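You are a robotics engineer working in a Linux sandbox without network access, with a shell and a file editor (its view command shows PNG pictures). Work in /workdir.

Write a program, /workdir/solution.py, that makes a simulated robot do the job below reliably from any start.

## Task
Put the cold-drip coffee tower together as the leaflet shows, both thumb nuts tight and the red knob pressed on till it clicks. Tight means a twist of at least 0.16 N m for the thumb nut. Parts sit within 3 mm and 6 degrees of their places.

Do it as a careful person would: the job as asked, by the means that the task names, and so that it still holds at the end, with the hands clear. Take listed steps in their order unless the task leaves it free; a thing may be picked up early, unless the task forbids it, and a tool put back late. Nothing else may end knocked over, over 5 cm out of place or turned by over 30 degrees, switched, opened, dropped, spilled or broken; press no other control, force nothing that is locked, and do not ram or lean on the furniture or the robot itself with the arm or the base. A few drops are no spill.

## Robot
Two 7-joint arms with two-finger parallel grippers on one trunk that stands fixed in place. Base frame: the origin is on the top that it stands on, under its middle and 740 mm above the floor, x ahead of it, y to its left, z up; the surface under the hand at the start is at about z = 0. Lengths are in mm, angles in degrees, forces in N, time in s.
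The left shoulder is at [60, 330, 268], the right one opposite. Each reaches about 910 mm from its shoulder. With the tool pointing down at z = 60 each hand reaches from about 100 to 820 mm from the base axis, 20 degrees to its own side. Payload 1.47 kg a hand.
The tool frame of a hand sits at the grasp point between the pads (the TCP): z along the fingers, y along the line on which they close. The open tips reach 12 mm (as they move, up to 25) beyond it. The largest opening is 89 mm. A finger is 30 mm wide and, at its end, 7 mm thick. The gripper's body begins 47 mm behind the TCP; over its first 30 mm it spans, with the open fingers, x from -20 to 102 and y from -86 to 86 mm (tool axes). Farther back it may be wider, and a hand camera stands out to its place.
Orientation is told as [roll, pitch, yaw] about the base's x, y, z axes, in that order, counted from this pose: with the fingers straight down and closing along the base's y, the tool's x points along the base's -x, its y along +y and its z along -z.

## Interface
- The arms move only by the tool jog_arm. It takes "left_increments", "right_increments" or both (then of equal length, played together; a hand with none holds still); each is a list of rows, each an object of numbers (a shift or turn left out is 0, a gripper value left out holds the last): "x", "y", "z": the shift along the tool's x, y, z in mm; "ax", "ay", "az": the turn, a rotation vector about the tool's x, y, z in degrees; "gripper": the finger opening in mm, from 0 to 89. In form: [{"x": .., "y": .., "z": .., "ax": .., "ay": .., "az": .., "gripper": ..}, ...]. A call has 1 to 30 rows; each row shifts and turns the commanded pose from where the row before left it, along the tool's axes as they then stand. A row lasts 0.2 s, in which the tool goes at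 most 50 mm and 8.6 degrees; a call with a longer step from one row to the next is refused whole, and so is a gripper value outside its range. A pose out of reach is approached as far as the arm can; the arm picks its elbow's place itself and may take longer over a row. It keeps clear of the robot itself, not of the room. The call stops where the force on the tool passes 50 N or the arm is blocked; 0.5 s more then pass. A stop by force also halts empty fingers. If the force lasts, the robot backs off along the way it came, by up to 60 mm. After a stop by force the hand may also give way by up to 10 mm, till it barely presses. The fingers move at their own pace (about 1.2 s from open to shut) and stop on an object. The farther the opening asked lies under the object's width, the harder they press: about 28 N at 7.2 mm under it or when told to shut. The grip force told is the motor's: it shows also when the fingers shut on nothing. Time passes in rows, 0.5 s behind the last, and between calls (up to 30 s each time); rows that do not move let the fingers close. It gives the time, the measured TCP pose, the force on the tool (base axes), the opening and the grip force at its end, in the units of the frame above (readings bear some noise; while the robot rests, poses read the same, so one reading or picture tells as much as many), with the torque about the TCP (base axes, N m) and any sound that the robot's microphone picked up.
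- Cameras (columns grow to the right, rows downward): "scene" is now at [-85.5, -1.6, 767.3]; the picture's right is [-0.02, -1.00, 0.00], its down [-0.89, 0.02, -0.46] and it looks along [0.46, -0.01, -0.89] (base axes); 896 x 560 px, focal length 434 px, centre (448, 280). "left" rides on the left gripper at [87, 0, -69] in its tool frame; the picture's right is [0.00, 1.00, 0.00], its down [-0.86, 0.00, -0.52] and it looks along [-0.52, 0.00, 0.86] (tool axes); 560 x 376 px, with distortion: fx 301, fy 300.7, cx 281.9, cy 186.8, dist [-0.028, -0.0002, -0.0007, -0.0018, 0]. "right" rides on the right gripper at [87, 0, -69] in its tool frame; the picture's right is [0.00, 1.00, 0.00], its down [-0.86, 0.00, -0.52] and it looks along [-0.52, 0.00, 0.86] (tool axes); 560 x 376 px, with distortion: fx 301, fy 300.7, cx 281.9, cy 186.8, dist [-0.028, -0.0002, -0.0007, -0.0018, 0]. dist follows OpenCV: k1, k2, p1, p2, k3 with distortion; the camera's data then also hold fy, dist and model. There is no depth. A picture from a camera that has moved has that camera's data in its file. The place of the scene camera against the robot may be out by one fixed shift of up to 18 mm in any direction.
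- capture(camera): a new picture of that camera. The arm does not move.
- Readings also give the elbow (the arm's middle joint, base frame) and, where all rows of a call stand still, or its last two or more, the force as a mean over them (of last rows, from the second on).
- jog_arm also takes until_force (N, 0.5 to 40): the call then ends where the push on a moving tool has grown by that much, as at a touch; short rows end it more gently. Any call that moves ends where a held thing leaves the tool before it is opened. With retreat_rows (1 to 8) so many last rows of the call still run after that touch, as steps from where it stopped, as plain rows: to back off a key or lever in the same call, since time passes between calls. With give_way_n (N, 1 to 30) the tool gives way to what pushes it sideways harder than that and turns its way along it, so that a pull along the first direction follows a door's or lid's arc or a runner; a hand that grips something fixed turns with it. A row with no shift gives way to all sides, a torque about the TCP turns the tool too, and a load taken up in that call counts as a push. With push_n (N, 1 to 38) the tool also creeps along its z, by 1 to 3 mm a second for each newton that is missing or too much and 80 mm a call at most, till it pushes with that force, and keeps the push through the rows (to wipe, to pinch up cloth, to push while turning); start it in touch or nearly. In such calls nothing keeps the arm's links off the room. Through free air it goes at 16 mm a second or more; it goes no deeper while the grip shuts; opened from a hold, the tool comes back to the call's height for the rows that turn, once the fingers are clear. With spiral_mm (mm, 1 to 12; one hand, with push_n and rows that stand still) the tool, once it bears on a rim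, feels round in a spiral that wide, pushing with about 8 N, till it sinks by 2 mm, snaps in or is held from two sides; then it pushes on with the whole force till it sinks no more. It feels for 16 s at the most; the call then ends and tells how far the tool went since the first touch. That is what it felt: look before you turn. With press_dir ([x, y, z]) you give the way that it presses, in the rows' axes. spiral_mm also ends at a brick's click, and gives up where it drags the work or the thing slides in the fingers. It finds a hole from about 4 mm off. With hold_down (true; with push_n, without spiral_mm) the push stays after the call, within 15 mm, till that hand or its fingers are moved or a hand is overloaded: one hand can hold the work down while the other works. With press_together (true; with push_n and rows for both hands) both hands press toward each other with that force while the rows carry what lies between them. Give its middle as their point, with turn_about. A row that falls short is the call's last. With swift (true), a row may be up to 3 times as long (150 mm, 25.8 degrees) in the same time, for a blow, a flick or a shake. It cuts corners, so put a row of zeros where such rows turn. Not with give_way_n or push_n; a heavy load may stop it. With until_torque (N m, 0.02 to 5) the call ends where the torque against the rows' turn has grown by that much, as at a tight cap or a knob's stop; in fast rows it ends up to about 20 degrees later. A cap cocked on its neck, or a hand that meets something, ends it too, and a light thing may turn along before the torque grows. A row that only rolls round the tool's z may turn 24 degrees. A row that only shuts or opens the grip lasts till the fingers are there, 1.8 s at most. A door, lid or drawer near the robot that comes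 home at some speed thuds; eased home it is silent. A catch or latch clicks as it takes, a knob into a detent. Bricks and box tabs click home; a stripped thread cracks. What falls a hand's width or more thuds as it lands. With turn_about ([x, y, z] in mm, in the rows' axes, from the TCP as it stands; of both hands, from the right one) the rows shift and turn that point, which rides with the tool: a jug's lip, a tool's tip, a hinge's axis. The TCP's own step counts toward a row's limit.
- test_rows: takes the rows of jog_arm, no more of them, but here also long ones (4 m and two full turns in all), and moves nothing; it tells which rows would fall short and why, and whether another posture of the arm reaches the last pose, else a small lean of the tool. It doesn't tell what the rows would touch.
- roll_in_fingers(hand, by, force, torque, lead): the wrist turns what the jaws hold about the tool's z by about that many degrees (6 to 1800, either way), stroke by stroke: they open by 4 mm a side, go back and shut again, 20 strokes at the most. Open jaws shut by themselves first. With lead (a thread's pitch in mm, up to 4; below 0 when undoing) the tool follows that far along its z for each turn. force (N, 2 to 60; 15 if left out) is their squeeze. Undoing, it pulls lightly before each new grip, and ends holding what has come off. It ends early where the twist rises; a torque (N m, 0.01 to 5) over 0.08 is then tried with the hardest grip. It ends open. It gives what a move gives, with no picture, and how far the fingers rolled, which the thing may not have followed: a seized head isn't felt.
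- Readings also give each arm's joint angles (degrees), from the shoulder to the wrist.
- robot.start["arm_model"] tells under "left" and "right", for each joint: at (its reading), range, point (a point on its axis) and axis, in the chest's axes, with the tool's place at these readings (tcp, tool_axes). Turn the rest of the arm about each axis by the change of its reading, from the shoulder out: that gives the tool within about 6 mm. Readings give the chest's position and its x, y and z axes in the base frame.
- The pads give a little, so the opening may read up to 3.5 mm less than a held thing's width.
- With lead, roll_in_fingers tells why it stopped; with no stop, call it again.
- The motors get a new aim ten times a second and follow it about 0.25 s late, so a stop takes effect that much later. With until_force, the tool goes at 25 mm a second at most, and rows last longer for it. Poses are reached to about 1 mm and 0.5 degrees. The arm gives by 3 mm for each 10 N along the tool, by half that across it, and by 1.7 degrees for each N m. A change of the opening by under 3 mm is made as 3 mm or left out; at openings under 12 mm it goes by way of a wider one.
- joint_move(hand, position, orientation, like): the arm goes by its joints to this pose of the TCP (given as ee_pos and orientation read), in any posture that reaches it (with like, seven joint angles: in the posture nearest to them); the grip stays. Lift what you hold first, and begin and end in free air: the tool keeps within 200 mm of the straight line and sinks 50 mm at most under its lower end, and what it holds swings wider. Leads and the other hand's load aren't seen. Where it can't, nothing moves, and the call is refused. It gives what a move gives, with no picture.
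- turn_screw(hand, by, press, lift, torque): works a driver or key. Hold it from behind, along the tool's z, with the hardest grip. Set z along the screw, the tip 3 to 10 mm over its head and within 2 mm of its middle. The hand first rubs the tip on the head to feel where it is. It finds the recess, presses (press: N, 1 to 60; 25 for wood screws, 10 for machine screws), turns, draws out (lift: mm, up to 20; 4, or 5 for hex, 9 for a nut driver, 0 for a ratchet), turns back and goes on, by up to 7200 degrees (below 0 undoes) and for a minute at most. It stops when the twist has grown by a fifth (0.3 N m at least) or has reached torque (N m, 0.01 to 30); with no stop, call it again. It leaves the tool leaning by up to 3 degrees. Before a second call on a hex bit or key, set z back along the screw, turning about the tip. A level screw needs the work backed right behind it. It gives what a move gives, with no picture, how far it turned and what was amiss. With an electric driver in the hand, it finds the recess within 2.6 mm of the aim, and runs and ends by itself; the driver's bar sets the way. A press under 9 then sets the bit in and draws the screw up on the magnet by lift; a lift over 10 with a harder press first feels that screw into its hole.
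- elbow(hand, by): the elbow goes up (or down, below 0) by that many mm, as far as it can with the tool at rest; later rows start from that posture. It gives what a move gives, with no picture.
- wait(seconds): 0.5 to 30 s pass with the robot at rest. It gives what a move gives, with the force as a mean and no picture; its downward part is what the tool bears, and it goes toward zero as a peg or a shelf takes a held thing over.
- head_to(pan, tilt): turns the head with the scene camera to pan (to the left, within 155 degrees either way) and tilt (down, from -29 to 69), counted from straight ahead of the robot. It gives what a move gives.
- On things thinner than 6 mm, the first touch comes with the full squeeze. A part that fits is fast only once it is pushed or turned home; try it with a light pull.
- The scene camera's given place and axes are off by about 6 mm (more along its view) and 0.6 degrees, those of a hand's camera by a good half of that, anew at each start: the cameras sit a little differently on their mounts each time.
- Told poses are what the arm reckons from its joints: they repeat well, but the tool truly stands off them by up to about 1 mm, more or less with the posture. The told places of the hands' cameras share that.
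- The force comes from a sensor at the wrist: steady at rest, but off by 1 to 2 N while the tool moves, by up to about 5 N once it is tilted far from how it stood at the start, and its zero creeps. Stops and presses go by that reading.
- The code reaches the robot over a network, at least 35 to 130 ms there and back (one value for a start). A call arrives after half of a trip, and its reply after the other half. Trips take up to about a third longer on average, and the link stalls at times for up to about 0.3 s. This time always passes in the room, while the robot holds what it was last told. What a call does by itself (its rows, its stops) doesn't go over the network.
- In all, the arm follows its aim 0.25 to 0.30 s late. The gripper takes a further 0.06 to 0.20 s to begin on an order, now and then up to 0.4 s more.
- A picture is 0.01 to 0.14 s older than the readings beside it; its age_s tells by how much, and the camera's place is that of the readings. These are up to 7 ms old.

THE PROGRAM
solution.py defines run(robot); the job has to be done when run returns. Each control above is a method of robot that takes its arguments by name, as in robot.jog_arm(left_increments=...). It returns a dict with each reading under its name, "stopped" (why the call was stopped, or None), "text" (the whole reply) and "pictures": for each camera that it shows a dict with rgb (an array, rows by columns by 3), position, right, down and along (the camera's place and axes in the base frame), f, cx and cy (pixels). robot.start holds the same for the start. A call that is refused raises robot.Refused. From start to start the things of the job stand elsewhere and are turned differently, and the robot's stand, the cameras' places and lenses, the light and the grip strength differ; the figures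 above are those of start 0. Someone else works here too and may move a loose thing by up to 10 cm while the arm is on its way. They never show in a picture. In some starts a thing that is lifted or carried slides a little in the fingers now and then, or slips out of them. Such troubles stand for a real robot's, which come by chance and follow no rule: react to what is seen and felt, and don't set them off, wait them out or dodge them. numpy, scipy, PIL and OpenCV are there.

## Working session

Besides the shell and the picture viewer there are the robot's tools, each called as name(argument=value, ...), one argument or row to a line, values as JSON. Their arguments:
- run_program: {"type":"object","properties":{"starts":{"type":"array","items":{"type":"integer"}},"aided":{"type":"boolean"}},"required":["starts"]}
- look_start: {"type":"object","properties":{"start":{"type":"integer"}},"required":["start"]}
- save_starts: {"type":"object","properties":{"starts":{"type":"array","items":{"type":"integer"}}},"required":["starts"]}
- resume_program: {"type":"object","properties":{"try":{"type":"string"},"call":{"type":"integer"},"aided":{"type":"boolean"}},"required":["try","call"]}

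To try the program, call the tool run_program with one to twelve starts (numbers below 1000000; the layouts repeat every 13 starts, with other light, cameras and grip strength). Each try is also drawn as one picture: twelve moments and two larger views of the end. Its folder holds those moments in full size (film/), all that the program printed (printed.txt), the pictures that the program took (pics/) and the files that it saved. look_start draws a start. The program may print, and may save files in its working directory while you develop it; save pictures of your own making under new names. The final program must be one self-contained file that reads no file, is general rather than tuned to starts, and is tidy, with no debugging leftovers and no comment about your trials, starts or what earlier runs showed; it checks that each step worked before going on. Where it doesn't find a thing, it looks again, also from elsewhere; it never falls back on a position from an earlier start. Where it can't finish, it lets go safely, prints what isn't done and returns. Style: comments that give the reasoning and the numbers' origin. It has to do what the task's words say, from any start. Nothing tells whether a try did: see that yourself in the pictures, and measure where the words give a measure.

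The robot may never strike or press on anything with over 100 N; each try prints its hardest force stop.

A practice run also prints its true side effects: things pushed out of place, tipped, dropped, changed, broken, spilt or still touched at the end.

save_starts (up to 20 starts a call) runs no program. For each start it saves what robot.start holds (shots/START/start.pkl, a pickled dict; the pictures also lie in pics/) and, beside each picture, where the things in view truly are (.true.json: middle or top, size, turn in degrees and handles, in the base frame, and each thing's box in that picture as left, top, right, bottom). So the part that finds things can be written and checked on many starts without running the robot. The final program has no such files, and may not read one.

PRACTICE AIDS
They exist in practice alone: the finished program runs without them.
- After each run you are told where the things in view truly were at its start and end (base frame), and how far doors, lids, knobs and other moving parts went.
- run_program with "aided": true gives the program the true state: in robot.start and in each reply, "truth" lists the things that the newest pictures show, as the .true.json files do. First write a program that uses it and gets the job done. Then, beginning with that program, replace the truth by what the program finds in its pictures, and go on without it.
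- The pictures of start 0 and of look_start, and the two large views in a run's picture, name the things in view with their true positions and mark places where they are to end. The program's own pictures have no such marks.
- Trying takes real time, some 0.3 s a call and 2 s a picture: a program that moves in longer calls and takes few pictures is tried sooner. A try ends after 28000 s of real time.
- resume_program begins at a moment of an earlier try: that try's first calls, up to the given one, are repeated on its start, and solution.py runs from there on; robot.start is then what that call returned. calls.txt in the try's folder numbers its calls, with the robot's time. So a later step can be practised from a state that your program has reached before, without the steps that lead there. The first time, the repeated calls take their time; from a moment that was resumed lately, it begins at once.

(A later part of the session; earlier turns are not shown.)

```bash
cd /workdir; cat src/35_locate.py src/40_arm.py
```

```text
# ---------------------------------------------------------------- search in any pose

def main_colour(kind):
    return "brass" if kind == "valve" else CUTS[kind][0][0]


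def flipped(thing):
    """The thing turned end over end about its middle."""
    return thing.moved(thing.world((0, 0, thing.height)), thing.R @ turn((180, 0, 0)))


class Space:
    """Pictures laid over each other in a box of cells, to find a part that has fallen
    and may lie in any way. Each cell gets a vote on its colour and one on an edge."""

    def __init__(self, kind, views, known, low, high, cell):
        self.kind, self.low, self.cell = kind, np.array(low, float), cell
        grid = np.stack(np.meshgrid(*(np.arange(a, b, cell) for a, b in zip(low, high)), indexing="ij"), -1)
        self.shape, self.grid = np.array(grid.shape[:3]), grid.reshape(-1, 3)
        colour = main_colour(kind)
        filled, alike, opaque = np.zeros((3, len(self.grid)), bool)
        for thing in known:
            near = np.flatnonzero(thing.distance(self.grid, exact=cell) < cell / 3)
            for solid in thing.solids:
                inside = near[solid.distance(thing.local(self.grid[near])) < cell / 3]
                filled[inside], alike[inside] = True, solid.colour == colour
                opaque[inside] = solid.colour not in SEE_THROUGH
        large = [thing for thing in known if thing.height > 250]
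        votes = sum(self.votes(view, colour, filled, alike, opaque, large) for view in views)
        self.colour, self.edge = votes[0] / (votes[1] + 0.5), votes[2] / (votes[3] + 0.5)
        self.colour[(self.grid[:, 2] < -1) | (opaque & (self.grid[:, 2] > 0))] = -0.7

        rng, thing = np.random.default_rng(0), Thing(kind, (0, 0, 0))
        body = []
        for solid in thing.solids:
            pts, normals = solid.outline(False, 4)
            if solid.colour == colour:
                body += [pts - 1.2 * normals + rise * UP for rise in np.arange(1, solid.z1 - solid.z0, 3)]
        self.body, self.rims = rng.choice(np.vstack(body), 80), rng.choice(thing.rims(), 80)

    def votes(self, view, colour, filled, alike, opaque, large):
        """One view's votes on colour and edges, each with a 1 where it has a say. It has none on
        cells behind known things, and none on the colour of cells in front of one of that colour."""
        px, depth = view.project(self.grid), (self.grid - view.eye) @ view.axes[:, 2]
        shown = view.shows(px) & (depth > 20)
        column, row = np.clip(px.round().astype(int), 0, view.size - 1).T
        patch = row // 4 * view.size[0] + column // 4
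        # Painted from far to near, so the nearest known cell stays in each patch of 4 pixels.
        order = np.flatnonzero(filled & shown)
        order = order[np.argsort(-depth[order])]
        wall, same = np.full(patch.max() + 1, np.inf), np.zeros(patch.max() + 1, bool)
        same[patch[order]] = alike[order]
        wall[patch[order[opaque[order]]]] = depth[order[opaque[order]]]
        seen = shown & (depth < wall[patch] + self.cell) & (view.cover(large + view.near)[row, column] == 0)
        says = seen & ~same[patch]
        slope = np.dstack([cv2.Scharr(view.even, cv2.CV_32F, *way) / 16 for way in ((1, 0), (0, 1))])
        edges = cv2.GaussianBlur(np.clip(np.linalg.norm(slope, axis=2) / 20 - 0.25, 0, 1), (0, 0), 1.2)
        return np.array([says * (2 * view.odds[colour][row, column] - 1), says, seen * edges[row, column], seen])

    def mean(self, votes, pts, p, R):
        """The mean vote at these points of the part, for each of many poses."""
        cells = np.rint((pts @ R.transpose(0, 2, 1) + p[:, None] - self.low) / self.cell).astype(int)
        inside = ((cells >= 0) & (cells < self.shape)).all(-1)
        index = np.ravel_multi_index(np.moveaxis(cells, -1, 0), self.shape, mode="clip")
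        return np.where(inside, votes[index], -0.7).mean(1)

    def score(self, p, R):
        return self.mean(self.colour, self.body, p, R) + self.mean(self.edge, self.rims, p, R)

    def poses(self, count):
        """The best distinct poses: many random ones are tried, and the best of them improved by small random steps."""
        rng, n = np.random.default_rng(0), 60000
        odds = np.exp(6 * self.colour)
        anchors = self.grid[rng.choice(len(odds), n, p=odds / odds.sum())]
        # Most parts come to rest upright, upside down or on their side.
        leans = np.where(rng.random(n) < 0.3, rng.uniform(0, 180, n), rng.choice((0, 0, 90, 180), n))
        R = Rotation.from_euler("ZYZ", np.c_[rng.uniform(0, 360, n), leans, rng.uniform(0, 360, n)], degrees=True).as_matrix()
        p = anchors - np.einsum("nij,nj->ni", R, rng.choice(self.body, n))
        best = np.argsort(-self.score(p, R))[:250]
        p, R, rows = p[best], R[best], np.arange(250)
        middle = self.body.mean(0)
        for size in np.geomspace(1.5, 0.3, 14):
            # The first of the 24 steps from each pose is none.
            steps = rng.normal(size=(250, 24, 6)) * size * (np.arange(24) > 0)[:, None]
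            turned = Rotation.from_rotvec(8 * steps[..., :3].reshape(-1, 3), degrees=True).as_matrix() @ np.repeat(R, 24, 0)
            moved = np.repeat(p + R @ middle, 24, 0) + self.cell * steps[..., 3:].reshape(-1, 3) - turned @ middle
            best = 24 * rows + self.score(moved, turned).reshape(250, 24).argmax(1)
            p, R = moved[best], turned[best]
        things = []
        for k in np.argsort(-self.score(p, R)):
            thing = Thing(self.kind, p[k], R=R[k])
            if all(length(t.middle - thing.middle) > 3 * self.cell or abs(t.R[:, 2] @ R[k][:, 2]) < 0.9 for t in things):
                things.append(thing)
        return things[:count]


def resting(thing, known):
    """The ways in which a round part could rest where it is: upright and on its head,
    on whatever is under it, and on its side, pointing every 24 degrees."""
    plumb = flat(thing.middle) + np.arange(thing.middle[2], 0, -0.2)[:, None] * UP
    floor = plumb[np.min([other.distance(plumb) for other in known], axis=0) < 0, 2].max(initial=0)
    upright = Thing(thing.kind, flat(thing.middle) + floor * UP)
    turns = [turn_z(way) @ turn((0, 90, 0)) for way in range(0, 360, 24)]
    return [upright, flipped(upright)], [thing.moved(thing.middle - R[:, 2] * thing.height / 2, R) for R in turns]


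def hollow(thing, views, known):
    """Nut and knob look nearly alike from both ends, but for the blind hole in the foot.
    Above 0 if the foot is dark in its middle, below 0 if not, and 0 if no view shows it."""
    spots = thing.world(np.vstack([np.zeros(3), 5.5 * heading(np.arange(0, 360, 45))]))
    dark = []
    for view in views:
        px = view.project(spots)
        if unit(thing.p - view.eye) @ thing.R[:, 2] > 0.4 and view.shows(px).all() and not view.hidden(spots[:1], known)[0]:
            light = view.sample(view.tint[..., 2], px[None])[0]
            dark.append(np.median(light[1:]) - light[0])
    # The hole is darker than the face round it by 0.6 in log brightness, and a dome by none.
    return float(np.clip(np.mean(dark) - 0.25, -0.15, 0.15)) if dark else 0.0


def locate(kind, views, known, spot, guesses):
    """The pose of a fallen part near a spot that the views bear out best, and a score for it."""
    space = Space(kind, views, known, flat(spot) - (135, 135, 3), spot + (135, 135, 110), 3.0)

    def judged(things, spread=(4, 4, 4, 8, 8), credit=0.0):
        for thing in things:
            free = [(thing, spread + (0 if thing.is_round else 5,))]
            found, = fit(free, views, known, reaches=(9, 6, 4, 3, 2, 2), least=100)
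            if kind in ("nut", "knob"):
                found += hollow(thing, views, known) - hollow(flipped(thing), views, known)
            colour = space.mean(space.colour, space.body, thing.p[None], thing.R[None])[0]
            note("  pose", found, colour, thing.middle, thing.lean)
            yield found + colour / 3 + credit, thing

    poses = space.poses(3)
    best = max(judged(poses + [flipped(t) for t in poses if t.is_round]), key=first)
    # A pose that is free to lean and rise fits some edges by chance, hence the credit for those that aren't.
    results = [best, *judged(guesses, (2, 2, 2, 1, 1), 0.05)]
    if best[1].is_round:
        level, lying = resting(best[1], known)
        results += [*judged(level, (4, 4, 0.3, 0.2, 0.2), 0.05), *judged(lying)]
    # The best may not have come to rest in its fit yet.
    best = max(results, key=first)
    return max(best, *judged([best[1].moved(best[1].p)]), key=first)


# ---------------------------------------------------------------- arms

class Link:
    """The robot, the newest of each of its readings, and the sounds it has heard."""

    def __init__(self, robot):
        self.robot, self.now, self.sounds = robot, dict(robot.start), []

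    def __call__(self, control, **arguments):
        try:
            reply = getattr(self.robot, control)(**arguments)
        except self.robot.Refused as refusal:
            raise Refusal(f"{control} was refused: {refusal}") from None
        self.now.update(reply)
        if reply.get("heard"):
            self.sounds.append(str(reply["heard"]))
        return reply


class Arm:
    """One arm: its kinematics, its moves, its camera and what it holds."""

    def __init__(self, link, side):
        self.link, self.side = link, side
        model, chest = link.now["arm_model"][side], np.array(link.now["chest position"])
        chest_axes = np.array(link.now["chest axes"])
        self.rest = np.array(model["at"])
        self.limits = np.array(model["range"]) + (4, -4)
        self.pivots = np.array(model["point"]) @ chest_axes + chest
        self.axles = unit(np.array(model["axis"]) @ chest_axes)
        self.rest_p = np.array(model["tcp"]) @ chest_axes + chest
        self.rest_R = Rotation.from_matrix((np.array(model["tool_axes"]) @ chest_axes).T).as_matrix()
        self.shoulder = flat(self.pivots[0])
        (p, R), picture = self.pose, link.now["pictures"][side]
        self.camera = (picture["position"] - p) @ R, np.array([picture[k] for k in ("right", "down", "along")]) @ R
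        self.mount = np.zeros(7)  # the camera's mount error, see View.correct
        self.held = None  # the held thing, in the tool's frame
        self.grasp = None  # how it was gripped
        self.lost = None  # the last thing that slipped out, as it hung in the fingers
        self.set_home(self.raised(0))
        self.aim = self.pose  # rows add to the commanded pose, so it is tracked here

    def reading(self, name):
        return np.array(self.link.now[f"{self.side}_{name}"], float)

    @property
    def pose(self):
        angles = self.reading("orientation")
        return self.reading("ee_pos"), Rotation.from_euler("xyz", angles, degrees=True).as_matrix() @ DOWN

    @property
    def opening(self):
        return float(self.reading("grip_width"))

    @property
    def is_parked(self):
        return length(self.pose[0] - self.chain(self.home)[0]) < 10

    def chain(self, joints):
        """The tool's pose and each joint's point and axis at these angles."""
        R, shift = np.eye(3), np.zeros(3)
        points, axles = np.zeros((7, 3)), np.zeros((7, 3))
        for k, change in enumerate(joints - self.rest):
            points[k], axles[k] = R @ self.pivots[k] + shift, R @ self.axles[k]
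            R = R @ turn(self.axles[k] * change)
            shift = points[k] - R @ self.pivots[k]
        return R @ self.rest_p + shift, R @ self.rest_R, points, axles

    def polar(self, p, R):
        """Bearing and distance from the shoulder, and the hand's turn against that bearing."""
        out = flat(p) - self.shoulder
        return bearing(out), length(out), wrap(camera_side(R) - bearing(out))

    def solve(self, p, R):
        """Joint angles for a pose with the elbow straight up, or None. Past 150
        degrees of wrist turn the arm would leave that posture by itself."""
        around, _, twist = self.polar(p, R)
        if abs(twist) > 150:
            return None
        side = np.sign(self.shoulder[1])
        joints = np.array([-side * around, 0, 0, 90, 0, 90, side * twist])
        for _ in range(30):
            at, axes, points, axles = self.chain(joints)
            # 200 mm count as much as a radian; the last row holds the third joint at zero.
            miss = np.r_[(p - at) / 200, np.radians(turn_vector(R @ axes.T)), -0.01 * np.radians(joints[2])]
            if length(miss[:6]) < 0.0005:
                return joints
            slope = np.vstack([np.cross(axles, at - points).T / 200, axles.T, 0.01 * np.eye(7)[2]])
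            step = np.degrees(np.linalg.solve(slope.T @ slope + 1e-6 * np.eye(7), slope.T @ miss))
            joints = np.clip(joints + step * min(1, 25 / np.abs(step).max()), *self.limits.T)
        return None

    def raised(self, around):
        """The posture with the hand drawn in high over everything, at that bearing."""
        return self.solve(self.shoulder + 230 * heading(around) + 540 * UP, tool_axes(around))

    def balls(self, joints):
        """Centres and radii of balls that cover the arm from the upper arm to the wrist."""
        points = self.chain(joints)[2]
        links = [np.linspace(points[a], points[b], n) for a, b, n in ((1, 3, 6), (3, 5, 8), (5, 6, 3))]
        return np.vstack(links), np.r_[np.full(14, 62.0), 62, 58, 45]

    def set_home(self, joints):
        """Notes the posture in which it parks, and balls that cover it there, with hand and column."""
        centres, radii = self.balls(joints)
        ends = [self.chain(joints)[0] + 60 * UP, self.shoulder + 100 * UP, self.shoulder + 180 * UP]
        self.home, self.parked = joints, (np.vstack([centres, ends]), np.r_[radii, 105, 62, 62])

    def body(self):
        """The arm and its hand as they stand, as things that hide others."""
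        (p, R), points = self.pose, self.chain(self.reading("joint angles"))[2]
        parts = [Thing("hand", p, R=R, solids=[Solid("black", -170, 30, 20, half=(75, 70), at=(25, 0))])]
        for a, b in zip(points[[1, 3, 5]], points[[3, 5, 6]]):
            along = Rotation.align_vectors([b - a], [UP])[0].as_matrix()
            parts.append(Thing("link", a, R=along, solids=[Solid("white", -60, length(b - a) + 60, 70)]))
        return parts

    def order(self, control, **arguments):
        """Sends a move and tells whether it was stopped. The pads give by up to
        3.5 mm; if the fingers end closer than that, the held part is gone."""
        stopped = bool(self.link(control, **arguments)["stopped"])
        if self.held and self.opening < self.grasp.width - 3.5:
            self.lost, self.held, self.aim = self.held.carried_by(*self.pose), None, self.pose
            raise Trouble(f"the {self.lost.kind} slipped out of the fingers")
        return stopped

    def jog(self, rows, **options):
        options[f"{self.side}_increments"] = rows
        return self.order("jog_arm", **{name: value for name, value in options.items() if value is not None})

    def move(self, poses, step=40.0, touch=None, rest=1):
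        """Goes through the poses in straight lines, `step` mm a row. With `touch`
        it stops at that many newtons. Tells whether it was stopped."""
        way = [self.aim]
        for p, R in poses:
            p0, R0 = way[-1]
            swing = turn_vector(R0.T @ R)
            n = int(max(length(p - p0) / step, length(swing) / 8)) + 1
            way += [(p0 + (p - p0) * k / n, R0 @ turn(swing * k / n)) for k in range(1, n + 1)]
        way += [way[-1]] * rest
        while len(way) > 1:
            leg, way = way[:31], way[30:]
            rows = [dict(zip(("x", "y", "z", "ax", "ay", "az"), np.r_[(b - a) @ A, turn_vector(A.T @ B)].tolist()))
                    for (a, A), (b, B) in zip(leg, leg[1:])]
            if self.jog(rows, until_force=touch):
                # A stop leaves the commanded pose on the line, where the tool has got to.
                here = self.pose[0]
                line = [(a + (b - a) * share, A) for (a, A), (b, _) in zip(leg, leg[1:]) for share in np.linspace(0, 1, 41)]
                self.aim = min(line, key=lambda pose: length(pose[0] - here))
                return True
            self.aim = leg[-1]
        return False

    def go(self, poses, step=40.0, touch=None):
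        """A move through free air, which must end where it was sent."""
        p, R = poses[-1]
        for _ in range(3):
            if self.move(poses, step, touch):
                raise Trouble(f"the {self.side} hand met something on its way")
            if length(self.pose[0] - p) < 2.0 and length(turn_vector(self.pose[1].T @ R)) < 0.8:
                return
            if length(self.pose[0] - p) > 15:
                break
            self.aim, poses = self.pose, [(p, R)]
        self.aim = self.pose
        raise Trouble(f"the {self.side} hand fell short")

    def shift(self, by, step=40.0, touch=None):
        return self.move([(self.aim[0] + by, self.aim[1])], step, touch)

    def swing(self, joints):
        """Goes by the joints, all evenly, so the elbow stays up; rows would let it
        sag sideways. Legs of 50 degrees keep the tool near the straight line."""
        start = self.reading("joint angles")
        legs = int(np.abs(joints - start)[:4].max() / 50) + 1
        for like in np.linspace(start, joints, legs + 1)[1:]:
            p, R = self.chain(like)[:2]
            angles = Rotation.from_matrix(R @ DOWN).as_euler("xyz", degrees=True)
            try:
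                stopped = self.order("joint_move", hand=self.side, position=p.tolist(),
                                     orientation=angles.tolist(), like=like.tolist())
            except Refusal:
                # The robot's own planner found no way; rows can follow the one that was checked here.
                note("refused", self.reading("joint angles"), like)
                self.go([self.chain(joints)[:2] for joints in np.linspace(self.reading("joint angles"), like, 12)[1:]])
                continue
            self.aim = self.pose if stopped else (p, R)
            if stopped:
                raise Trouble(f"the {self.side} hand was stopped on its way")

    def press(self, force, rows=1, **yielding):
        """Pushes straight down with that force, giving way or feeling round as asked."""
        self.jog([{}] * rows, push_n=force, press_dir=(-UP @ self.pose[1]).tolist(), **yielding)
        self.aim = self.pose

    def roll(self, by, sink=0.0, step=24.0, torque=None):
        """Turns the tool about its z, going `sink` mm along it. With `torque` it stops
        at that many N m. Tells whether it was stopped."""
        n = int(abs(by) / step) + 1
        stopped = self.jog([{"az": by / n, "z": sink / n}] * n, until_torque=torque)
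        self.aim = self.pose
        return stopped

    def grip(self, opening):
        self.jog([{"gripper": float(np.clip(opening, 0, 89))}])

    def let_go(self, opening):
        """Opens the hand, and gives what it held at the place where it is now."""
        part, self.held = self.held.carried_by(*self.pose), None
        self.grip(opening)
        return part

    def skin(self, opening=None):
        """Points on the hand and on what it holds, in the tool's frame."""
        own = hand_points(round(self.opening if opening is None else opening))
        return np.vstack([own, self.held.rims()]) if self.held else own

    def look(self, near):
        """A picture from the hand's camera, once the arm has come to rest."""
        self.order("wait", seconds=0.5)
        picture, (p, R) = self.link("capture", camera=self.side)["pictures"][self.side], self.pose
        # The camera's told place wanders by 1 mm against the tool's; a held part must not.
        right, down, along = self.camera[1] @ R.T
        picture = dict(picture, position=p + R @ self.camera[0], right=right, down=down, along=along)
        view = View(picture, [fingers(p, R, self.opening)] + near)
        view.correct(self.mount)
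        return view
```

```bash
cd /workdir; cat src/50_cell.py src/60_survey.py
```

```text
# ---------------------------------------------------------------- getting about

class Cell:
    """What is known of the table, and clear ways for the hands over it."""

    def __init__(self, robot):
        self.link = Link(robot)
        self.arms = [Arm(self.link, side) for side in ("left", "right")]
        self.fixed = [Thing("mast", (0, 0, 0))] + [Thing("column", arm.shoulder) for arm in self.arms]
        self.loose = []  # all that stands about on the table
        self.tower = []  # the base and the parts on it
        self.unseen = []  # room to keep out of while a fallen part may stick up there
        self.fallen = {}  # by kind, where parts were last known that may lie in any way now
        self.table = self.room = None  # outlines, as rows of (normal, offset)

    @property
    def base(self):
        return self.tower[0]

    def things(self, *but):
        return [t for t in self.fixed + self.loose + self.tower if t not in but]

    def move_tower(self, base):
        """Notes a new place of the base, flat on the table; the parts on it go with it."""
        riders = [part.seen_from(self.base.p, self.base.R) for part in self.tower]
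        for part, rider in zip(self.tower, riders):
            moved = rider.carried_by(flat(base.p), turn_z(base.yaw))
            part.p, part.R = moved.p, moved.R

    def other(self, arm):
        return self.arms[1 - self.arms.index(arm)]

    def gap(self, arm, joints, skin, but=()):
        """The least distance of arm, hand and load from anything, up to 30 mm."""
        if joints is None:
            return -np.inf
        p, R = arm.chain(joints)[:2]
        skin = p + skin @ R.T
        centres, radii = arm.balls(joints)
        gap = 30.0 if skin[:, 2].min() > 1.5 else 0.0
        for thing in self.things(*but) + self.unseen:
            if length(flat(thing.p - p)) < thing.radius + 260:
                gap = min(gap, thing.distance(skin).min())
            if thing.height + thing.p[2] > 100 and thing.kind != "column":
                gap = min(gap, (thing.distance(centres, exact=100) - radii).min())
        if self.room is not None:
            gap = min(gap, depth_in(self.room, skin[::7]).min(), (depth_in(self.room, centres) - radii).min())
        # The other arm is parked while this one moves; the robot refuses to come within 85 mm of it.
        theirs, sizes = self.other(arm).parked
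        mine, own = np.vstack([centres, skin[::40]]), np.r_[radii, np.zeros(len(skin[::40]))]
        gap = min(gap, (np.linalg.norm(mine[:, None] - theirs, axis=2) - own[:, None] - sizes).min() - 85)
        return float(gap)

    def way_gap(self, arm, poses, skin, but=(), least=-np.inf):
        """The least gap along a row of poses; it gives up once that is under `least`."""
        gap = np.inf
        for p, R in poses:
            gap = min(gap, self.gap(arm, arm.solve(p, R), skin, but))
            if gap < least or gap == -np.inf:
                break
        return gap

    def climb(self, arm, p, R, margin):
        """Clear poses from this one upward, drawn in or out where straight up isn't clear."""
        skin, poses = arm.skin(), [(p, R)]
        margin = min(margin, self.way_gap(arm, poses, skin) - 1)
        out = unit(flat(p) - arm.shoulder)
        while p[2] < 520:
            steps = (p + 25 * UP + aside * out for aside in (0, -20, 20, -40))
            p = next((q for q in steps if self.way_gap(arm, [(q, R)], skin) > margin), None)
            if p is None:
                break
            poses.append((p, R))
        return poses

    def can_swing(self, arm, start, end, margin):
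        """Whether the even turn of all joints from one posture to another is clear."""
        if start is None or end is None:
            return False
        skin = arm.skin()
        # So many degrees of each joint move the hand by about 25 mm.
        n = int((np.abs(end - start) / (2.5, 2.5, 4, 3.5, 8, 8, 12)).max()) + 2
        ends = min(self.gap(arm, joints, skin) for joints in (start, end))
        least = max(min(margin, ends - 2), 2)
        # Every fourth posture first: most ways that fail do so for a long stretch.
        way = np.linspace(start, end, n)
        return all(self.gap(arm, joints, skin) > least for k in (2, 0, 1, 3) for joints in way[k::4])

    def travel(self, arm, p, R):
        """Takes the hand to a pose: up, across by the joints and down, as low as is clear."""
        self.park(self.other(arm))
        # The valve in its holder, 114 mm, is the tallest part that might stand there unseen.
        lowest = 130 - min((arm.skin() @ axes.T)[:, 2].min() for axes in (R, arm.aim[1]))
        side = np.sign(arm.shoulder[1])
        for margin in (20, 7):
            up, down = self.climb(arm, *arm.aim, margin), self.climb(arm, p, R, margin)
            tops = [[k for k, (q, _) in enumerate(way) if q[2] >= min(lowest, way[-1][0][2])][::2] for way in (up, down)]
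            for around, (i, j) in itertools.product((None, -35 * side), sorted(itertools.product(*tops), key=sum)):
                stops = [arm.solve(*up[i]) if i else arm.reading("joint angles"), arm.solve(*down[j])]
                if around is not None:
                    # A detour by a point in front of the shoulder, where the elbow has most room.
                    front = arm.shoulder + 330 * heading(around) + max(up[i][0][2], down[j][0][2], 380) * UP
                    stops.insert(1, arm.solve(front, tool_axes(around)))
                if all(self.can_swing(arm, a, b, margin) for a, b in zip(stops, stops[1:])):
                    if i:
                        arm.go(up[1:i + 1])
                    for joints in stops[1:]:
                        arm.swing(joints)
                    if j:
                        arm.go(down[j - 1::-1])
                    return
        raise Trouble(f"the {arm.side} hand has no clear way")

    def park(self, arm):
        if not arm.is_parked:
            self.travel(arm, *arm.chain(arm.home)[:2])

    def choose_homes(self):
        """Each arm parks as far round to its own side as there is room."""
        for arm in self.arms:
            for around in (50, 25):
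                home = arm.raised(around * np.sign(arm.shoulder[1]))
                if self.gap(arm, home, hand_points(89)) > 20:
                    arm.set_home(home)
                    arm.swing(home)
                    break


def depth_in(outline, pts):
    """How far points lie inside a convex outline."""
    return -(pts[..., :2] @ outline[:, :2].T + outline[:, 2]).max(-1)


# ---------------------------------------------------------------- finding the parts

# Large and plain things come first: once found, they can't be taken for others.
SEARCH_ORDER = ("leaflet", "base", "tank", "walnut", "beech", "holder", "lid", "dish", "funnel",
                "cylinder", "carafe", "filter", "knob", "nut", "nut")
# Poses to look from, in rounds: x, y, z and the camera's side for the left hand,
# mirrored for the right. All lie over the leaflet, which is 265 mm high.
LOOKOUTS = ((), ((190, 50, 330, 0), (520, 220, 420, 0)),
            ((330, 220, 430, 110), (330, 400, 430, -120), (620, 150, 380, -20), (120, 130, 380, -60)))
SOCKET = np.array([40.0, 0.0, 6.0])  # where the valve stands in its holder


def off_by(thing, mm, degrees):
    """How far off a thing may be, for `fit`. One that stands can hardly rise or lean."""
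    yaw = 0 if thing.is_round else degrees
    return thing, (mm, mm, 0.4, 0.2, 0.2, yaw) if thing.stands else (1.5, 1.5, 1.5, 2, 2, yaw)


class Survey(Cell):
    """Finds the things on the table, and keeps an eye on them."""

    def __init__(self, robot):
        super().__init__(robot)
        self.scene_mount = np.zeros(7)

    def look(self, arm):
        return arm.look(self.other(arm).body())

    def overview(self):
        picture = self.link("capture", camera="scene")["pictures"]["scene"]
        view = View(picture, self.arms[0].body() + self.arms[1].body())
        view.correct(self.scene_mount)
        return view

    def look_from(self, arm, poses):
        """Pictures from those of the poses that the hand can get to."""
        views = []
        for p, R in poses:
            if self.way_gap(arm, [(p, R)], arm.skin()) > 10:
                try:
                    self.travel(arm, p, R)
                except Trouble:
                    continue
                views.append(self.look(arm))
        self.park(arm)
        return views

    def outline_table(self, view):
        """The hands keep over the table, for a wall may stand right behind any edge,
        and over the strip in which the arms stand and their elbows swing."""
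        green = cv2.morphologyEx((view.odds["table"] > 0.6).astype(np.uint8), cv2.MORPH_OPEN, np.ones((7, 7)))
        _, labels, stats, _ = cv2.connectedComponentsWithStats(green)
        pixels = np.argwhere(labels == 1 + stats[1:, cv2.CC_STAT_AREA].argmax())[::7, ::-1]
        top = view.on_level(pixels, 0)[:, :2]
        self.table = ConvexHull(top).equations
        self.room = ConvexHull(np.vstack([top, list(itertools.product((-400, 400), (-450, 450)))])).equations

    def refine(self, thing, views, reaches=(7, 5, 3, 2, 2)):
        """Fits a standing thing to its edges in the nearest views. Gives the share
        of them that was found, or None if no view shows it."""
        top = thing.p + thing.height * UP
        views = [v for v in views if v.shows(v.project(top), 10) and not v.hidden(top[None], self.things(thing))[0]]
        views = sorted(views, key=lambda v: length(v.eye - top))[:4]
        return fit([off_by(thing, 5, 3)], views, self.things(thing), reaches=reaches)[0] if views else None

    def is_gone(self, thing, views):
        """Whether the bare table shows where a thing was known to stand; through the clear carafe it shows by half."""
        return any(view.share("table", thing, self.things(thing)) > 0.8 for view in views)

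    def missing(self, kinds):
        kinds = list(kinds)
        for thing in self.loose + self.tower:
            if thing.kind in kinds:
                kinds.remove(thing.kind)
        return kinds

    def search(self, kinds, views):
        """Looks for things of these kinds in the pictures, by colour and then by their edges."""
        chart, found = Map(views), []
        for kind in kinds:
            score, thing = chart.best(kind, self.things())
            note("found", kind, score, thing.p, thing.yaw)
            # Clear things score 0.2 to 0.6, the others over 0.4; the arms' white flanges pass for a filter at 0.4.
            if score > (0.5 if kind == "filter" else 0.2):
                self.loose.append(thing)
                found.append(thing)
                if kind == "holder":
                    self.find_valve(thing, views)
        for thing in found:
            shelves = [t for t in self.loose if t.kind in ("walnut", "beech") and thing.is_round]
            thing.p[2] = 10 * any(t.distance(thing.p + 5 * UP[None])[0] < 0 for t in shelves)
        # Until the cameras are trued on the base, the pictures don't agree on edges.
        self.prune([t for t in found if self.tower], views)

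    def prune(self, things, views):
        """Forgets those of the things whose edges the pictures don't bear out."""
        for thing in things:
            found = None if thing.kind == "leaflet" else self.refine(thing, views)
            note("refined", thing.kind, found, thing.p, thing.yaw)
            if found is not None and found < 0.3:
                self.loose.remove(thing)

    def find_valve(self, holder, views):
        """The holder looks alike from both ends, but for the valve in one of them."""
        self.loose = [t for t in self.loose if t.kind != "valve" or not t.stands]
        if self.missing(["valve"]) and "valve" not in self.fallen:
            ends = [holder.moved(holder.p, holder.R @ turn_z(half)) for half in (0, 180)]
            stems = [Thing("stem", end.world(SOCKET), solids=SHAPES["valve"][2:]) for end in ends]
            brass = [sum(view.share("brass", stem, self.things(holder)) for view in views) for stem in stems]
            note("valve", brass)
            holder.R = ends[int(np.argmax(brass))].R
            self.loose.append(Thing("valve", holder.world(SOCKET)))

    def rounds(self):
        """Pictures from ever more places."""
        for spots in LOOKOUTS:
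            views = []
            for arm, mirror in zip(self.arms, (1, -1)):
                views += self.look_from(arm, [(np.array([x, mirror * y, z], float), tool_axes(mirror * side))
                                              for x, y, z, side in spots])
            yield views if spots else [self.overview()] + [self.look(arm) for arm in self.arms]

    def survey(self, views=()):
        """Brings the stock of standing things up to date, looking from more places
        while one is missing. Gives all the pictures."""
        views = list(views)
        for number, more in enumerate(self.rounds()):
            views += more
            if number == 1:
                self.loose = [t for t in self.loose if t.kind == "leaflet" or not self.is_gone(t, views)]
                self.prune([t for t in self.loose if t.stands], views)
            if number >= 1:
                self.search([kind for kind in self.missing(SEARCH_ORDER) if kind not in self.fallen], views)
                if not set(self.missing(SEARCH_ORDER)) - set(self.fallen):
                    break
        return views

    def calibrate(self, arm):
        """Finds the hand camera's mount error from views of the tower's base, with the wrist turned all ways."""
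        out = flat(self.base.p) - arm.shoulder
        over = arm.shoulder + unit(out) * np.clip(length(out), 260, 570)
        spots = ((0, 380, -120), (0, 270, -120), (0, 270, -40), (0, 270, 40), (0, 270, 120), (70, 290, 120))
        views = self.look_from(arm, [(over - back * unit(out) + z * UP, tool_axes(bearing(out) + twist))
                                     for back, z, twist in spots])
        self.tower[0] = Map(views, self.base.p[:2], 200).best("base", self.things(self.base))[1]
        found, = fit([off_by(self.base, 10, 3)], views, mount=arm.mount, reaches=(16, 12, 8, 5, 3, 2, 2))
        self.move_tower(self.base.moved(self.base.p))
        note("calibrated", arm.side, arm.mount, found, self.base.p, self.base.yaw)
        if found < 0.6:
            raise Trouble(f"the {arm.side} camera doesn't make out the tower's base")
        return views

    def get_bearings(self):
        """Finds the base and the leaflet roughly, trues all cameras on the base, then finds the rest."""
        self.loose, self.tower, self.scene_mount[:] = [], [], 0
        for arm in self.arms:
            arm.mount[:] = 0
            arm.go([(flat(arm.pose[0]) + max(arm.pose[0][2], 400) * UP, arm.pose[1])])
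        for arm in self.arms:
            arm.swing(arm.home)
        self.link("head_to", pan=0, tilt=62)
        self.outline_table(self.overview())
        views = []
        for more in self.rounds():
            views += more
            self.search(self.missing(("leaflet", "base")), views)
            if not self.missing(("leaflet", "base")):
                break
        self.tower = [t for t in self.loose if t.kind == "base"]
        if not self.tower:
            raise Trouble("the tower's base is nowhere to be seen")
        self.loose.remove(self.base)
        self.choose_homes()
        views = [view for arm in self.arms for view in self.calibrate(arm)]
        # The scene camera may be 25 mm out, more than the fit catches: start from the plain shift.
        scene = self.overview()
        seen = Map([scene], self.base.p[:2], 200).best("base", self.things(self.base))[1]
        self.scene_mount[:3] = flat(self.base.p - seen.p) @ scene.told_axes
        scene.correct(self.scene_mount)
        found, = fit([(self.base, np.zeros(6))], [scene], mount=self.scene_mount, reaches=(9, 7, 5, 3, 2, 2))
        note("scene", found, self.scene_mount)
        for leaflet in self.loose[:]:
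            self.loose[0] = Map([scene], leaflet.p[:2], 320).best("leaflet", self.things(leaflet))[1]
        self.survey(views)
```

```bash
cd /workdir; cat src/70_plan.py src/75_handle.py
```

```text
# ---------------------------------------------------------------- choosing grasps

# One step of the leaflet. The part is lined up on `onto`, `x` mm along it. Its
# foot ends `seat` mm over the table, and the close fit begins `entry` mm above
# that. It is gripped across `width`, with the fingertips `tips` mm over its foot.
Step = collections.namedtuple("Step", "kind onto seat entry width tips x", defaults=[0.0])
STEPS = [
    Step("carafe", "base", 16.0, 6.5, 45, 52.5),
    Step("funnel", "carafe", 71.0, 7.0, 48, 7.5),
    Step("walnut", "base", 118.0, 77.5, 58, 2.5),
    Step("cylinder", "walnut", 98.0, 30.0, 42, 43.0),
    Step("filter", "cylinder", 102.0, 54.0, 6, 58.0),
    Step("dish", "filter", 150.0, 24.0, 46, 7.0),
    Step("beech", "base", 196.0, 21.0, 58, 2.5),
    Step("nut", "base", 211.5, 5.5, 24, 5.0, -POST_X),
    Step("nut", "base", 211.5, 5.5, 24, 5.0, POST_X),
    Step("tank", "beech", 186.0, 20.0, 56, 52.0),
    Step("valve", "tank", 178.0, 31.0, 8, 88.0),
    Step("lid", "valve", 257.5, 29.0, 56, 7.5),
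    Step("knob", "valve", 277.5, 8.5, 20, 4.0),
]
STEP_OF = {step.kind: step for step in STEPS}
# Where a toppled part is gripped: the height along its axis, and its width there.
WAISTS = {"carafe": (16, 58), "funnel": (12, 48), "cylinder": (31, 52), "filter": (22, 6), "dish": (10.5, 46),
          "nut": (9, 24), "tank": (42, 56), "valve": (56, 8), "lid": (10.5, 56), "knob": (7, 20)}
# A way to hold a part: the fingers lean by `tilt`, the hand is `shift` mm off the
# middle toward its camera, which is on the side of that bearing.
Grasp = collections.namedtuple("Grasp", "score arm tilt shift width camera opening")
# Low over the table the hand tilts from where its camera meets the top to where its wrist does.
TILTS = (-40, 62)


def grasp_pose(thing, grasp):
    """Where the tool must be to hold a thing. Tilted, a corner of the 31 mm wide fingers hangs lower."""
    R, corner = tool_axes(grasp.camera, grasp.tilt), 15.5 * abs(np.sin(np.radians(grasp.tilt)))
    if thing.is_toppled:
        tips = thing.world((0, 0, WAISTS[thing.kind][0]))
        tips[2] = max(tips[2] - 8, max(thing.rims()[:, 2].min(), 0) + 2 + corner)
        if thing.lean > 135:
            # Only that low corner gets at a flat part, so it comes onto the axis.
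            tips += 15.5 * np.sign(grasp.tilt) * flat(R[:, 0])
    else:
        leaning, height = righting(thing.R[:, 2]).T, max(STEP_OF[thing.kind].tips, 2.5 + corner)
        R, tips = leaning @ R, thing.p + leaning @ (grasp.shift * heading(grasp.camera) + height * UP)
    return tips - tip_reach(grasp.width) * R[:, 2], R


def upright_tilt(held):
    """The tilt of the tool at which a thing, given in the tool's frame, is upright."""
    return float(np.degrees(np.arctan2(held.R[0, 2], -held.R[2, 2])))


def rest_pose(held, spot, grasp):
    """Where the tool must be to lower a held thing on a spot, with the fingers clear of the table."""
    R = tool_axes(grasp.camera, grasp.tilt)
    part = held.carried_by(np.zeros(3), R)
    tips = hand_points(round(grasp.width))
    lowest = min(part.rims()[:, 2].min(), (tips[tips[:, 2] > 0] @ R[2]).min() - 2 + spot[2])
    return spot - flat(part.middle) - lowest * UP, R


def way_out(kind, p, R):
    """From a grasp straight up, out of any socket, then back along the fingers."""
    lifted = p + (36 if kind == "valve" else 8) * UP
    return [(p, R)] + [(lifted - back * R[:, 2], R) for back in (0, 25, 50, 75)]


class Planner(Survey):
    """Chooses the hand, the side to grip from, and where to set a part down."""

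    def __init__(self, robot):
        super().__init__(robot)
        self.tried = collections.Counter()  # grasps begun, by part, arm and tilt
        self.wanted = None  # the loose part that a hand last went for

    def seat_of(self, step):
        """The part where it belongs, on the axis of what takes it."""
        onto = next(t for t in self.tower if t.kind == step.onto)
        return Thing(step.kind, flat(onto.world((step.x, 0, onto.height))) + step.seat * UP, R=self.base.R)

    def over_tower(self, part):
        """How far a part must rise to pass above the whole tower."""
        return max(t.p[2] + t.height for t in self.tower) + 18 - part.rims()[:, 2].min()

    def is_on_tower(self, part):
        return part.middle[2] > 22 and self.base.distance(flat(part.middle)[None] + 10 * UP)[0] < 5

    def way_to(self, thing, grasp):
        """The poses from a grasp of a thing into the open; in the tower the only way is up."""
        p, R = grasp_pose(thing, grasp)
        if not self.is_on_tower(thing) or thing.is_toppled:
            return way_out(thing.kind, p, R)
        return [(p + rise * UP, R) for rise in (0, 8, *np.linspace(16, max(self.over_tower(thing), 40), 8))]

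    def best_grasp(self, grasps, way_of, close, but=(), least=1.5):
        """The grasp with the most room along its way. The `close` things are bound to
        be near the fingers; they only must not be touched."""
        ways = [way_of(grasp) for grasp in grasps]
        costs = []
        for grasp, way in zip(grasps, ways):
            _, distance, twist = grasp.arm.polar(*way[0])
            # In mm of room: a wound wrist, a stretched arm and tight fingers cost a little.
            costs.append(abs(twist) / 90 + abs(distance - 420) / 200 + (20 + grasp.width - grasp.opening) / 4)
        best = grasps[0]._replace(score=-np.inf)
        for k in np.argsort(costs):
            # Past 10 mm more room is no gain.
            needed = max(best.score + costs[k], least)
            if needed >= 10:
                break
            arm, skin = grasps[k].arm, hand_points(grasps[k].opening)
            gap = min(self.way_gap(arm, ways[k], skin, [*close, *but], needed), 10)
            if gap > needed and self.way_gap(arm, ways[k][:3], skin, but) > min(least, 0.5):
                best = grasps[k]._replace(score=gap - costs[k])
        return best

    def best_side(self, thing, arm, tilt, shift, spares=(20, 10, 4), but=(), least=1.5):
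        """The best side from which to hold a thing where it is."""
        width = WAISTS[thing.kind][1] if thing.is_toppled else STEP_OF[thing.kind].width
        if not thing.is_round:
            sides = bearing(righting(thing.R[:, 2]) @ thing.R[:, 0]) + np.array([0, 180])
        elif thing.is_toppled and thing.lean < 170:
            # Where room is short, the shutting fingers may turn it a little.
            sides = bearing(thing.R[:, 2]) + np.array([0, 180] if least else [0, 180, 20, 200, -20, 160])
        else:
            sides = np.arange(0, 360, 5.0 if self.is_on_tower(thing) else 10.0)
        under = [t for t in self.tower[1:] if t.p[2] + t.height < thing.p[2] + STEP_OF[thing.kind].tips + 12]
        grasps = [Grasp(0, arm, tilt, shift, width, camera, width + spare) for camera in sides for spare in spares]
        if thing.is_toppled:
            # Of the two sides, the one from which the hand has less far to tilt to stand it up.
            needs = [abs(upright_tilt(thing.seen_from(*grasp_pose(thing, grasp))) - np.mean(TILTS)) for grasp in grasps]
            grasps = [grasp for grasp, need in zip(grasps, needs) if need < min(needs) + 20]
        return self.best_grasp(grasps, lambda grasp: self.way_to(thing, grasp), [thing, *under], but, least)

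    def side_for_seat(self, seat, grasp):
        return self.best_side(seat, grasp.arm, grasp.tilt, grasp.shift, spares=(12,))

    def plan(self, thing, seat=None, but=(), least=1.5):
        """The best grasp of a thing, and whether it can go from there straight into
        its seat; None if no hand can get at it."""
        options = []
        for tilt in (62, 52, 42, -40, 30, -30, 15, -15, 0) if thing.is_toppled else (0, 15, -15, 30, -30, 42, -42):
            for arm, shift in itertools.product(self.arms, (0,) if thing.is_round else (0, 20, -20, 40, -40)):
                # A grasp that was tried twice in vain gives way to others.
                cost = abs(tilt) / 8 + abs(shift) / 10 + 8 * (self.tried[thing.kind, arm, tilt] // 2)
                pick = self.best_side(thing, arm, tilt, shift, but=but, least=least)
                if not np.isfinite(pick.score):
                    continue
                if thing.is_toppled:
                    # What counts most is how nearly upright it can be set down.
                    need = upright_tilt(thing.seen_from(*grasp_pose(thing, pick)))
                    options.append((pick.score - cost - abs(need - np.clip(need, *TILTS)) / 2, pick, False))
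                    continue
                if seat:
                    place = self.side_for_seat(seat, pick)
                    options.append((min(pick.score, place.score + 4) - cost, pick, True))
                # Setting a part down on the way is worth as much as 6 mm of room; the valve can't stand.
                if thing.kind != "valve":
                    options.append((pick.score - cost - 6, pick, False))
            options = [option for option in options if np.isfinite(option[0])]
            if options and not thing.is_toppled and tilt <= 0 and max(o[0] for o in options) > 4 - abs(tilt) / 4:
                break
        return max(options, key=first)[1:] if options else None

    def in_the_way(self, thing):
        """A part that stands on a shelf or over its edge."""
        for other in self.loose:
            if other.kind in STEP_OF and other.is_round and other.kind != "valve" and not thing.is_round:
                if thing.distance(flat(other.middle)[None] + thing.middle[2] * UP)[0] < other.radius + 2:
                    return other
        return None

    def blocker(self, thing):
        """The nearest part without which a hand could get at a thing."""
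        others = [t for t in self.loose if t.kind in STEP_OF and t.kind != "valve" and t is not thing]
        for other in sorted(others, key=lambda t: length(t.p - thing.p))[:3]:
            if self.plan(thing, but=[other]) and self.plan(other):
                return other
        return None

    def free_spots(self, kind):
        """Places on the table with room for a part, the best first."""
        spots = np.array([(x, y, 0.0) for x in range(160, 600, 30) for y in range(-420, 421, 30)])
        spots = spots[depth_in(self.table, spots) > 120]
        room = np.min([t.distance(spots + z * UP, exact=300) for t in self.things() for z in (5, 60, 150)], axis=0)
        room -= Thing(kind, (0, 0, 0)).radius
        # 70 mm round it let the open hand in from any side; the middle suits both arms.
        worth = np.minimum(room, 70) - np.linalg.norm(spots - (330, 0, 0), axis=1) / 12
        return [spots[k] for k in np.argsort(-worth)[:60] if room[k] > 15]

    def plan_rest(self, arm, seat=None):
        """Where and how to set the held part down: upright, so that it can go from there into its
        seat, and the valve in its holder. If the hand can't tilt so far, a part from its side
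        is laid in the open as it was, and one from its head is tipped over as far as can be."""
        held, need, spots = arm.held, upright_tilt(arm.held), self.free_spots(arm.held.kind)
        sockets = [holder.world(SOCKET) for holder in self.loose if holder.kind == "holder"]
        options = []
        if TILTS[0] - 12 < need < TILTS[1] + 12:
            options += [(spot, need) for spot in (sockets if held.kind == "valve" else spots[:30])]
        if held.kind != "valve" and abs(need - np.clip(need, *TILTS)) < 12 or abs(wrap(need - arm.grasp.tilt)) > 135:
            options += [(spot, share * np.clip(need, *TILTS)) for share in (1, 0.85) for spot in spots[:30]]
        options += [(spot, arm.grasp.tilt) for spot in spots]
        for choosy, (spot, tilt) in itertools.product((seat and held.kind != "valve", False), options):
            grasps = [arm.grasp._replace(tilt=float(tilt), camera=camera, opening=arm.grasp.width + 20)
                      for camera in range(0, 360, 10)]
            down = self.best_grasp(grasps, lambda grasp: way_out(held.kind, *rest_pose(held, spot, grasp)), [])
            if down.score > 0 and (not choosy or (self.plan(Thing(held.kind, spot, down.camera), seat) or (None, False))[1]):
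                return spot, down
        raise Trouble(f"there is no room to set the {held.kind} down")


# ---------------------------------------------------------------- taking up and setting down

TOUCH = 4.0  # N; the wrist's reading wanders by 1 to 2 N on the move


def between_pads(held):
    """A thing in the tool's frame as the shut fingers leave it: centred, with its y on their closing line."""
    axis = unit(held.R[:, 2] * (1, 0, 1))
    side = np.array([0, 1.0 if held.is_round else np.sign(held.R[1, 1]), 0])
    middle = held.middle * (1, 0, 1)
    return held.moved(middle - axis * held.height / 2, np.c_[np.cross(side, axis), side, axis])


class Handler(Planner):
    """Takes parts up, watches them in the fingers, and sets them down."""

    def approach(self, thing, grasp):
        """Brings the open hand over a part and has a close look at it and its neighbours."""
        arm = grasp.arm
        self.travel(arm, *self.way_to(thing, grasp)[-1])
        arm.grip(grasp.opening)
        view = self.look(arm)
        views = [view, self.overview()]
        for other in self.loose + [self.base]:
            if other.kind != "leaflet" and self.is_gone(other, views):
                raise Trouble(f"the {other.kind} is no longer where it was")
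        # A part that doesn't stand has just been seen from all round, which one view can't better.
        if thing.stands:
            found, = fit([off_by(thing, 8, 4)], [view], self.things(thing), reaches=(12, 9, 6, 3, 2, 2))
            note("hover", found, thing.p, thing.yaw)
            if found < 0.35:
                raise Trouble(f"the {thing.kind} doesn't show where it was expected")
        for other in self.loose:
            if other is not thing and other.kind != "leaflet" and length(other.p - thing.p) < other.radius + 130:
                self.refine(other, [view])

    def lift_out(self, arm, top):
        """Lifts a part that is cocked in the tower; where it catches, levels it a little and goes on."""
        for _ in range(6):
            if not arm.move([(flat(arm.aim[0]) + top * UP, arm.aim[1])], step=3, touch=7):
                return
            part = arm.held.carried_by(*arm.pose)
            swing = turn(turn_vector(righting(part.R[:, 2])) * min(1, 5 / max(part.lean, 1)))
            arm.move([(part.middle + swing @ (arm.aim[0] - part.middle), swing @ arm.aim[1])])
        raise Trouble(f"the {arm.held.kind} is caught in the tower")

    def pick(self, thing, grasp):
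        arm = grasp.arm
        self.approach(thing, grasp)
        if not thing.is_round and thing.stands:
            grasp = grasp._replace(camera=grasp.camera + wrap(thing.yaw - grasp.camera, 180))
        way = self.way_to(thing, grasp)
        arm.go(way[-1:])
        try:
            # A touch in the last 3 mm is a fingertip on what the part lies on.
            if arm.move(way[-2::-1], step=5, touch=TOUCH) and length(arm.pose[0] - way[0][0]) > 3:
                raise Trouble(f"the hand met something on its way to the {thing.kind}")
            # 10 mm under the width gives the full 28 N.
            arm.grip(grasp.width - 10)
            if abs(arm.opening - grasp.width + 0.5) > 2.5:
                raise Trouble(f"the fingers didn't close on the {thing.kind}")
            part = between_pads(thing.seen_from(*arm.pose)).carried_by(*arm.pose)
            spread = (3, 1, 0.4, 0.3, 0.3) if thing.stands else (3, 1, 3, 1, 5)
            found, = fit([(part, spread + (0 if part.is_round else 1,))], [self.look(arm)], self.things(thing), reaches=(8, 6, 3, 2, 2))
            arm.held, arm.grasp = part.seen_from(*arm.pose), grasp
            note("held", found, arm.held.p, upright_tilt(arm.held), arm.opening)
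            self.loose.remove(thing)
            if self.is_on_tower(thing):
                self.lift_out(arm, way[-1][0][2])
            else:
                arm.move(way[1:], step=15)
        except Trouble:
            if arm.held:
                self.fallen[thing.kind] = arm.let_go(grasp.opening)
            arm.grip(grasp.opening)
            arm.move([pose for pose in way[1:] if pose[0][2] > arm.aim[0][2]], step=15)
            raise

    def pose_for(self, arm, goal, camera):
        """The tool's pose that stands the held part upright on the goal, the camera near that bearing."""
        R = righting(arm.pose[1] @ arm.held.R[:, 2]) @ arm.pose[1]
        swing = wrap(camera - camera_side(R))
        if not arm.held.is_round:
            swing += wrap(goal.yaw - bearing(R @ arm.held.R[:, 0]) - swing, 180)
        R = turn_z(swing) @ R
        return goal.p - R @ arm.held.p, R

    def find_in_hand(self, arm, view):
        """Looks how the part lies in the fingers now. One picture hardly tells a slide down
        from a shift away, so a slide is believed only if it fits clearly better."""
        known = arm.held.carried_by(*arm.pose)
        yaw = 0 if known.is_round else 1
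        # The part's y is the closing line, along which the fingers hold it fast.
        guesses = [(0, (1.2, 0.7, 0.3, 0.3, 0.3, yaw), (4, 3, 2, 2), 0.12),
                   (3, (1, 0.5, 1.5, 0.3, 0.3, yaw), (4, 3, 2, 2), 0.0),
                   (6.5, (1, 0.5, 1.5, 0.3, 0.3, yaw), (4, 3, 2, 2), 0.0),
                   (0, (4, 0.5, 4, 0.4, 3, yaw), (14, 10, 6, 4, 3, 2, 2), -0.04)]
        fits = []
        for slid, spread, reaches, credit in guesses:
            part = known.moved(known.p - slid * UP)
            fits.append((fit([(part, spread)], [view], self.things(), reaches=reaches)[0] + credit, part))
        found, part = max(fits, key=first)
        note("in hand", np.array([f for f, _ in fits]), (part.p - known.p) @ known.R, turn_vector(known.R.T @ part.R))
        if found > 0.4:
            arm.held = part.seen_from(*arm.pose)

    def sink(self, arm, z, force):
        """Lowers the tool toward a height till the held part bears, and gives how far it is still over that."""
        touched = arm.shift(min(z - 7 - arm.pose[0][2], -4) * UP, step=1.5, touch=force)
        note("down", touched, arm.pose[0][2] - z, arm.pose[0], arm.reading("force"))
        return arm.pose[0][2] - z

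    def put_down(self, arm, seat=None):
        """Stands the held part on the table, or the valve in its holder."""
        kind, righted = arm.held.kind, arm.held.carried_by(*arm.pose).is_toppled
        spot, grasp = self.plan_rest(arm, seat)
        note("rest", spot, grasp[2:], grasp.score, upright_tilt(arm.held))
        self.travel(arm, *way_out(kind, *rest_pose(arm.held, spot, grasp))[-1])
        view = self.look(arm)
        self.find_in_hand(arm, view)
        if spot[2]:
            holder = next(t for t in self.loose if t.kind == "holder")
            fit([off_by(holder, 3, 2)], [view], self.things(holder) + [arm.held.carried_by(*arm.pose)])
            spot = holder.world(SOCKET)
        if abs(upright_tilt(arm.held) - grasp.tilt) < 5:
            grasp = grasp._replace(tilt=upright_tilt(arm.held))
        way = way_out(kind, *rest_pose(arm.held, spot, grasp))
        try:
            arm.move(way[:0:-1], step=5, touch=TOUCH)
            left = self.sink(arm, way[0][0][2], TOUCH)
            if left > 10 and spot[2]:
                arm.press(7, spiral_mm=5)
                left = self.sink(arm, way[0][0][2], TOUCH)
            if left > 12:
                raise Trouble(f"something is in the way of the {kind}")
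            part = arm.let_go(grasp.opening)
            note("put down", part.p, part.lean)
            if righted or part.lean > 5:
                self.fallen[kind] = part
            else:
                self.loose.append(Thing(kind, flat(part.p) + spot[2] * UP, part.yaw))
        finally:
            if not arm.held:
                arm.grip(grasp.opening)
            arm.move([pose for pose in way[1:] if pose[0][2] > arm.aim[0][2]], step=15)

    def fetch(self, step):
        """Takes the next part up. Gives the arm if the part can go into the tower in that grip;
        else the part, or one that was in its way, has been set down in the open."""
        seat = self.seat_of(step)
        choice = [t for t in self.loose if t.kind == step.kind]
        if not choice:
            raise Trouble(f"the {step.kind} is nowhere to be seen")
        thing = min(choice, key=lambda t: length(t.p - seat.p))
        other = self.in_the_way(thing)
        plan = None if other else self.plan(thing, seat)
        if plan is None:
            other = other or self.blocker(thing)
            if other:
                thing, seat = other, None
            plan = self.plan(thing, seat) or self.plan(thing, seat, least=0.0)
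        self.wanted = thing
        if plan is None:
            raise Trouble(f"no hand can get at the {thing.kind}")
        grasp, direct = plan
        self.tried[thing.kind, grasp.arm, grasp.tilt] += 1
        note("plan", thing.kind, grasp.arm.side, grasp[2:], grasp.score, direct)
        self.pick(thing, grasp)
        if direct:
            return grasp.arm
        self.put_down(grasp.arm, seat)
        return None
```

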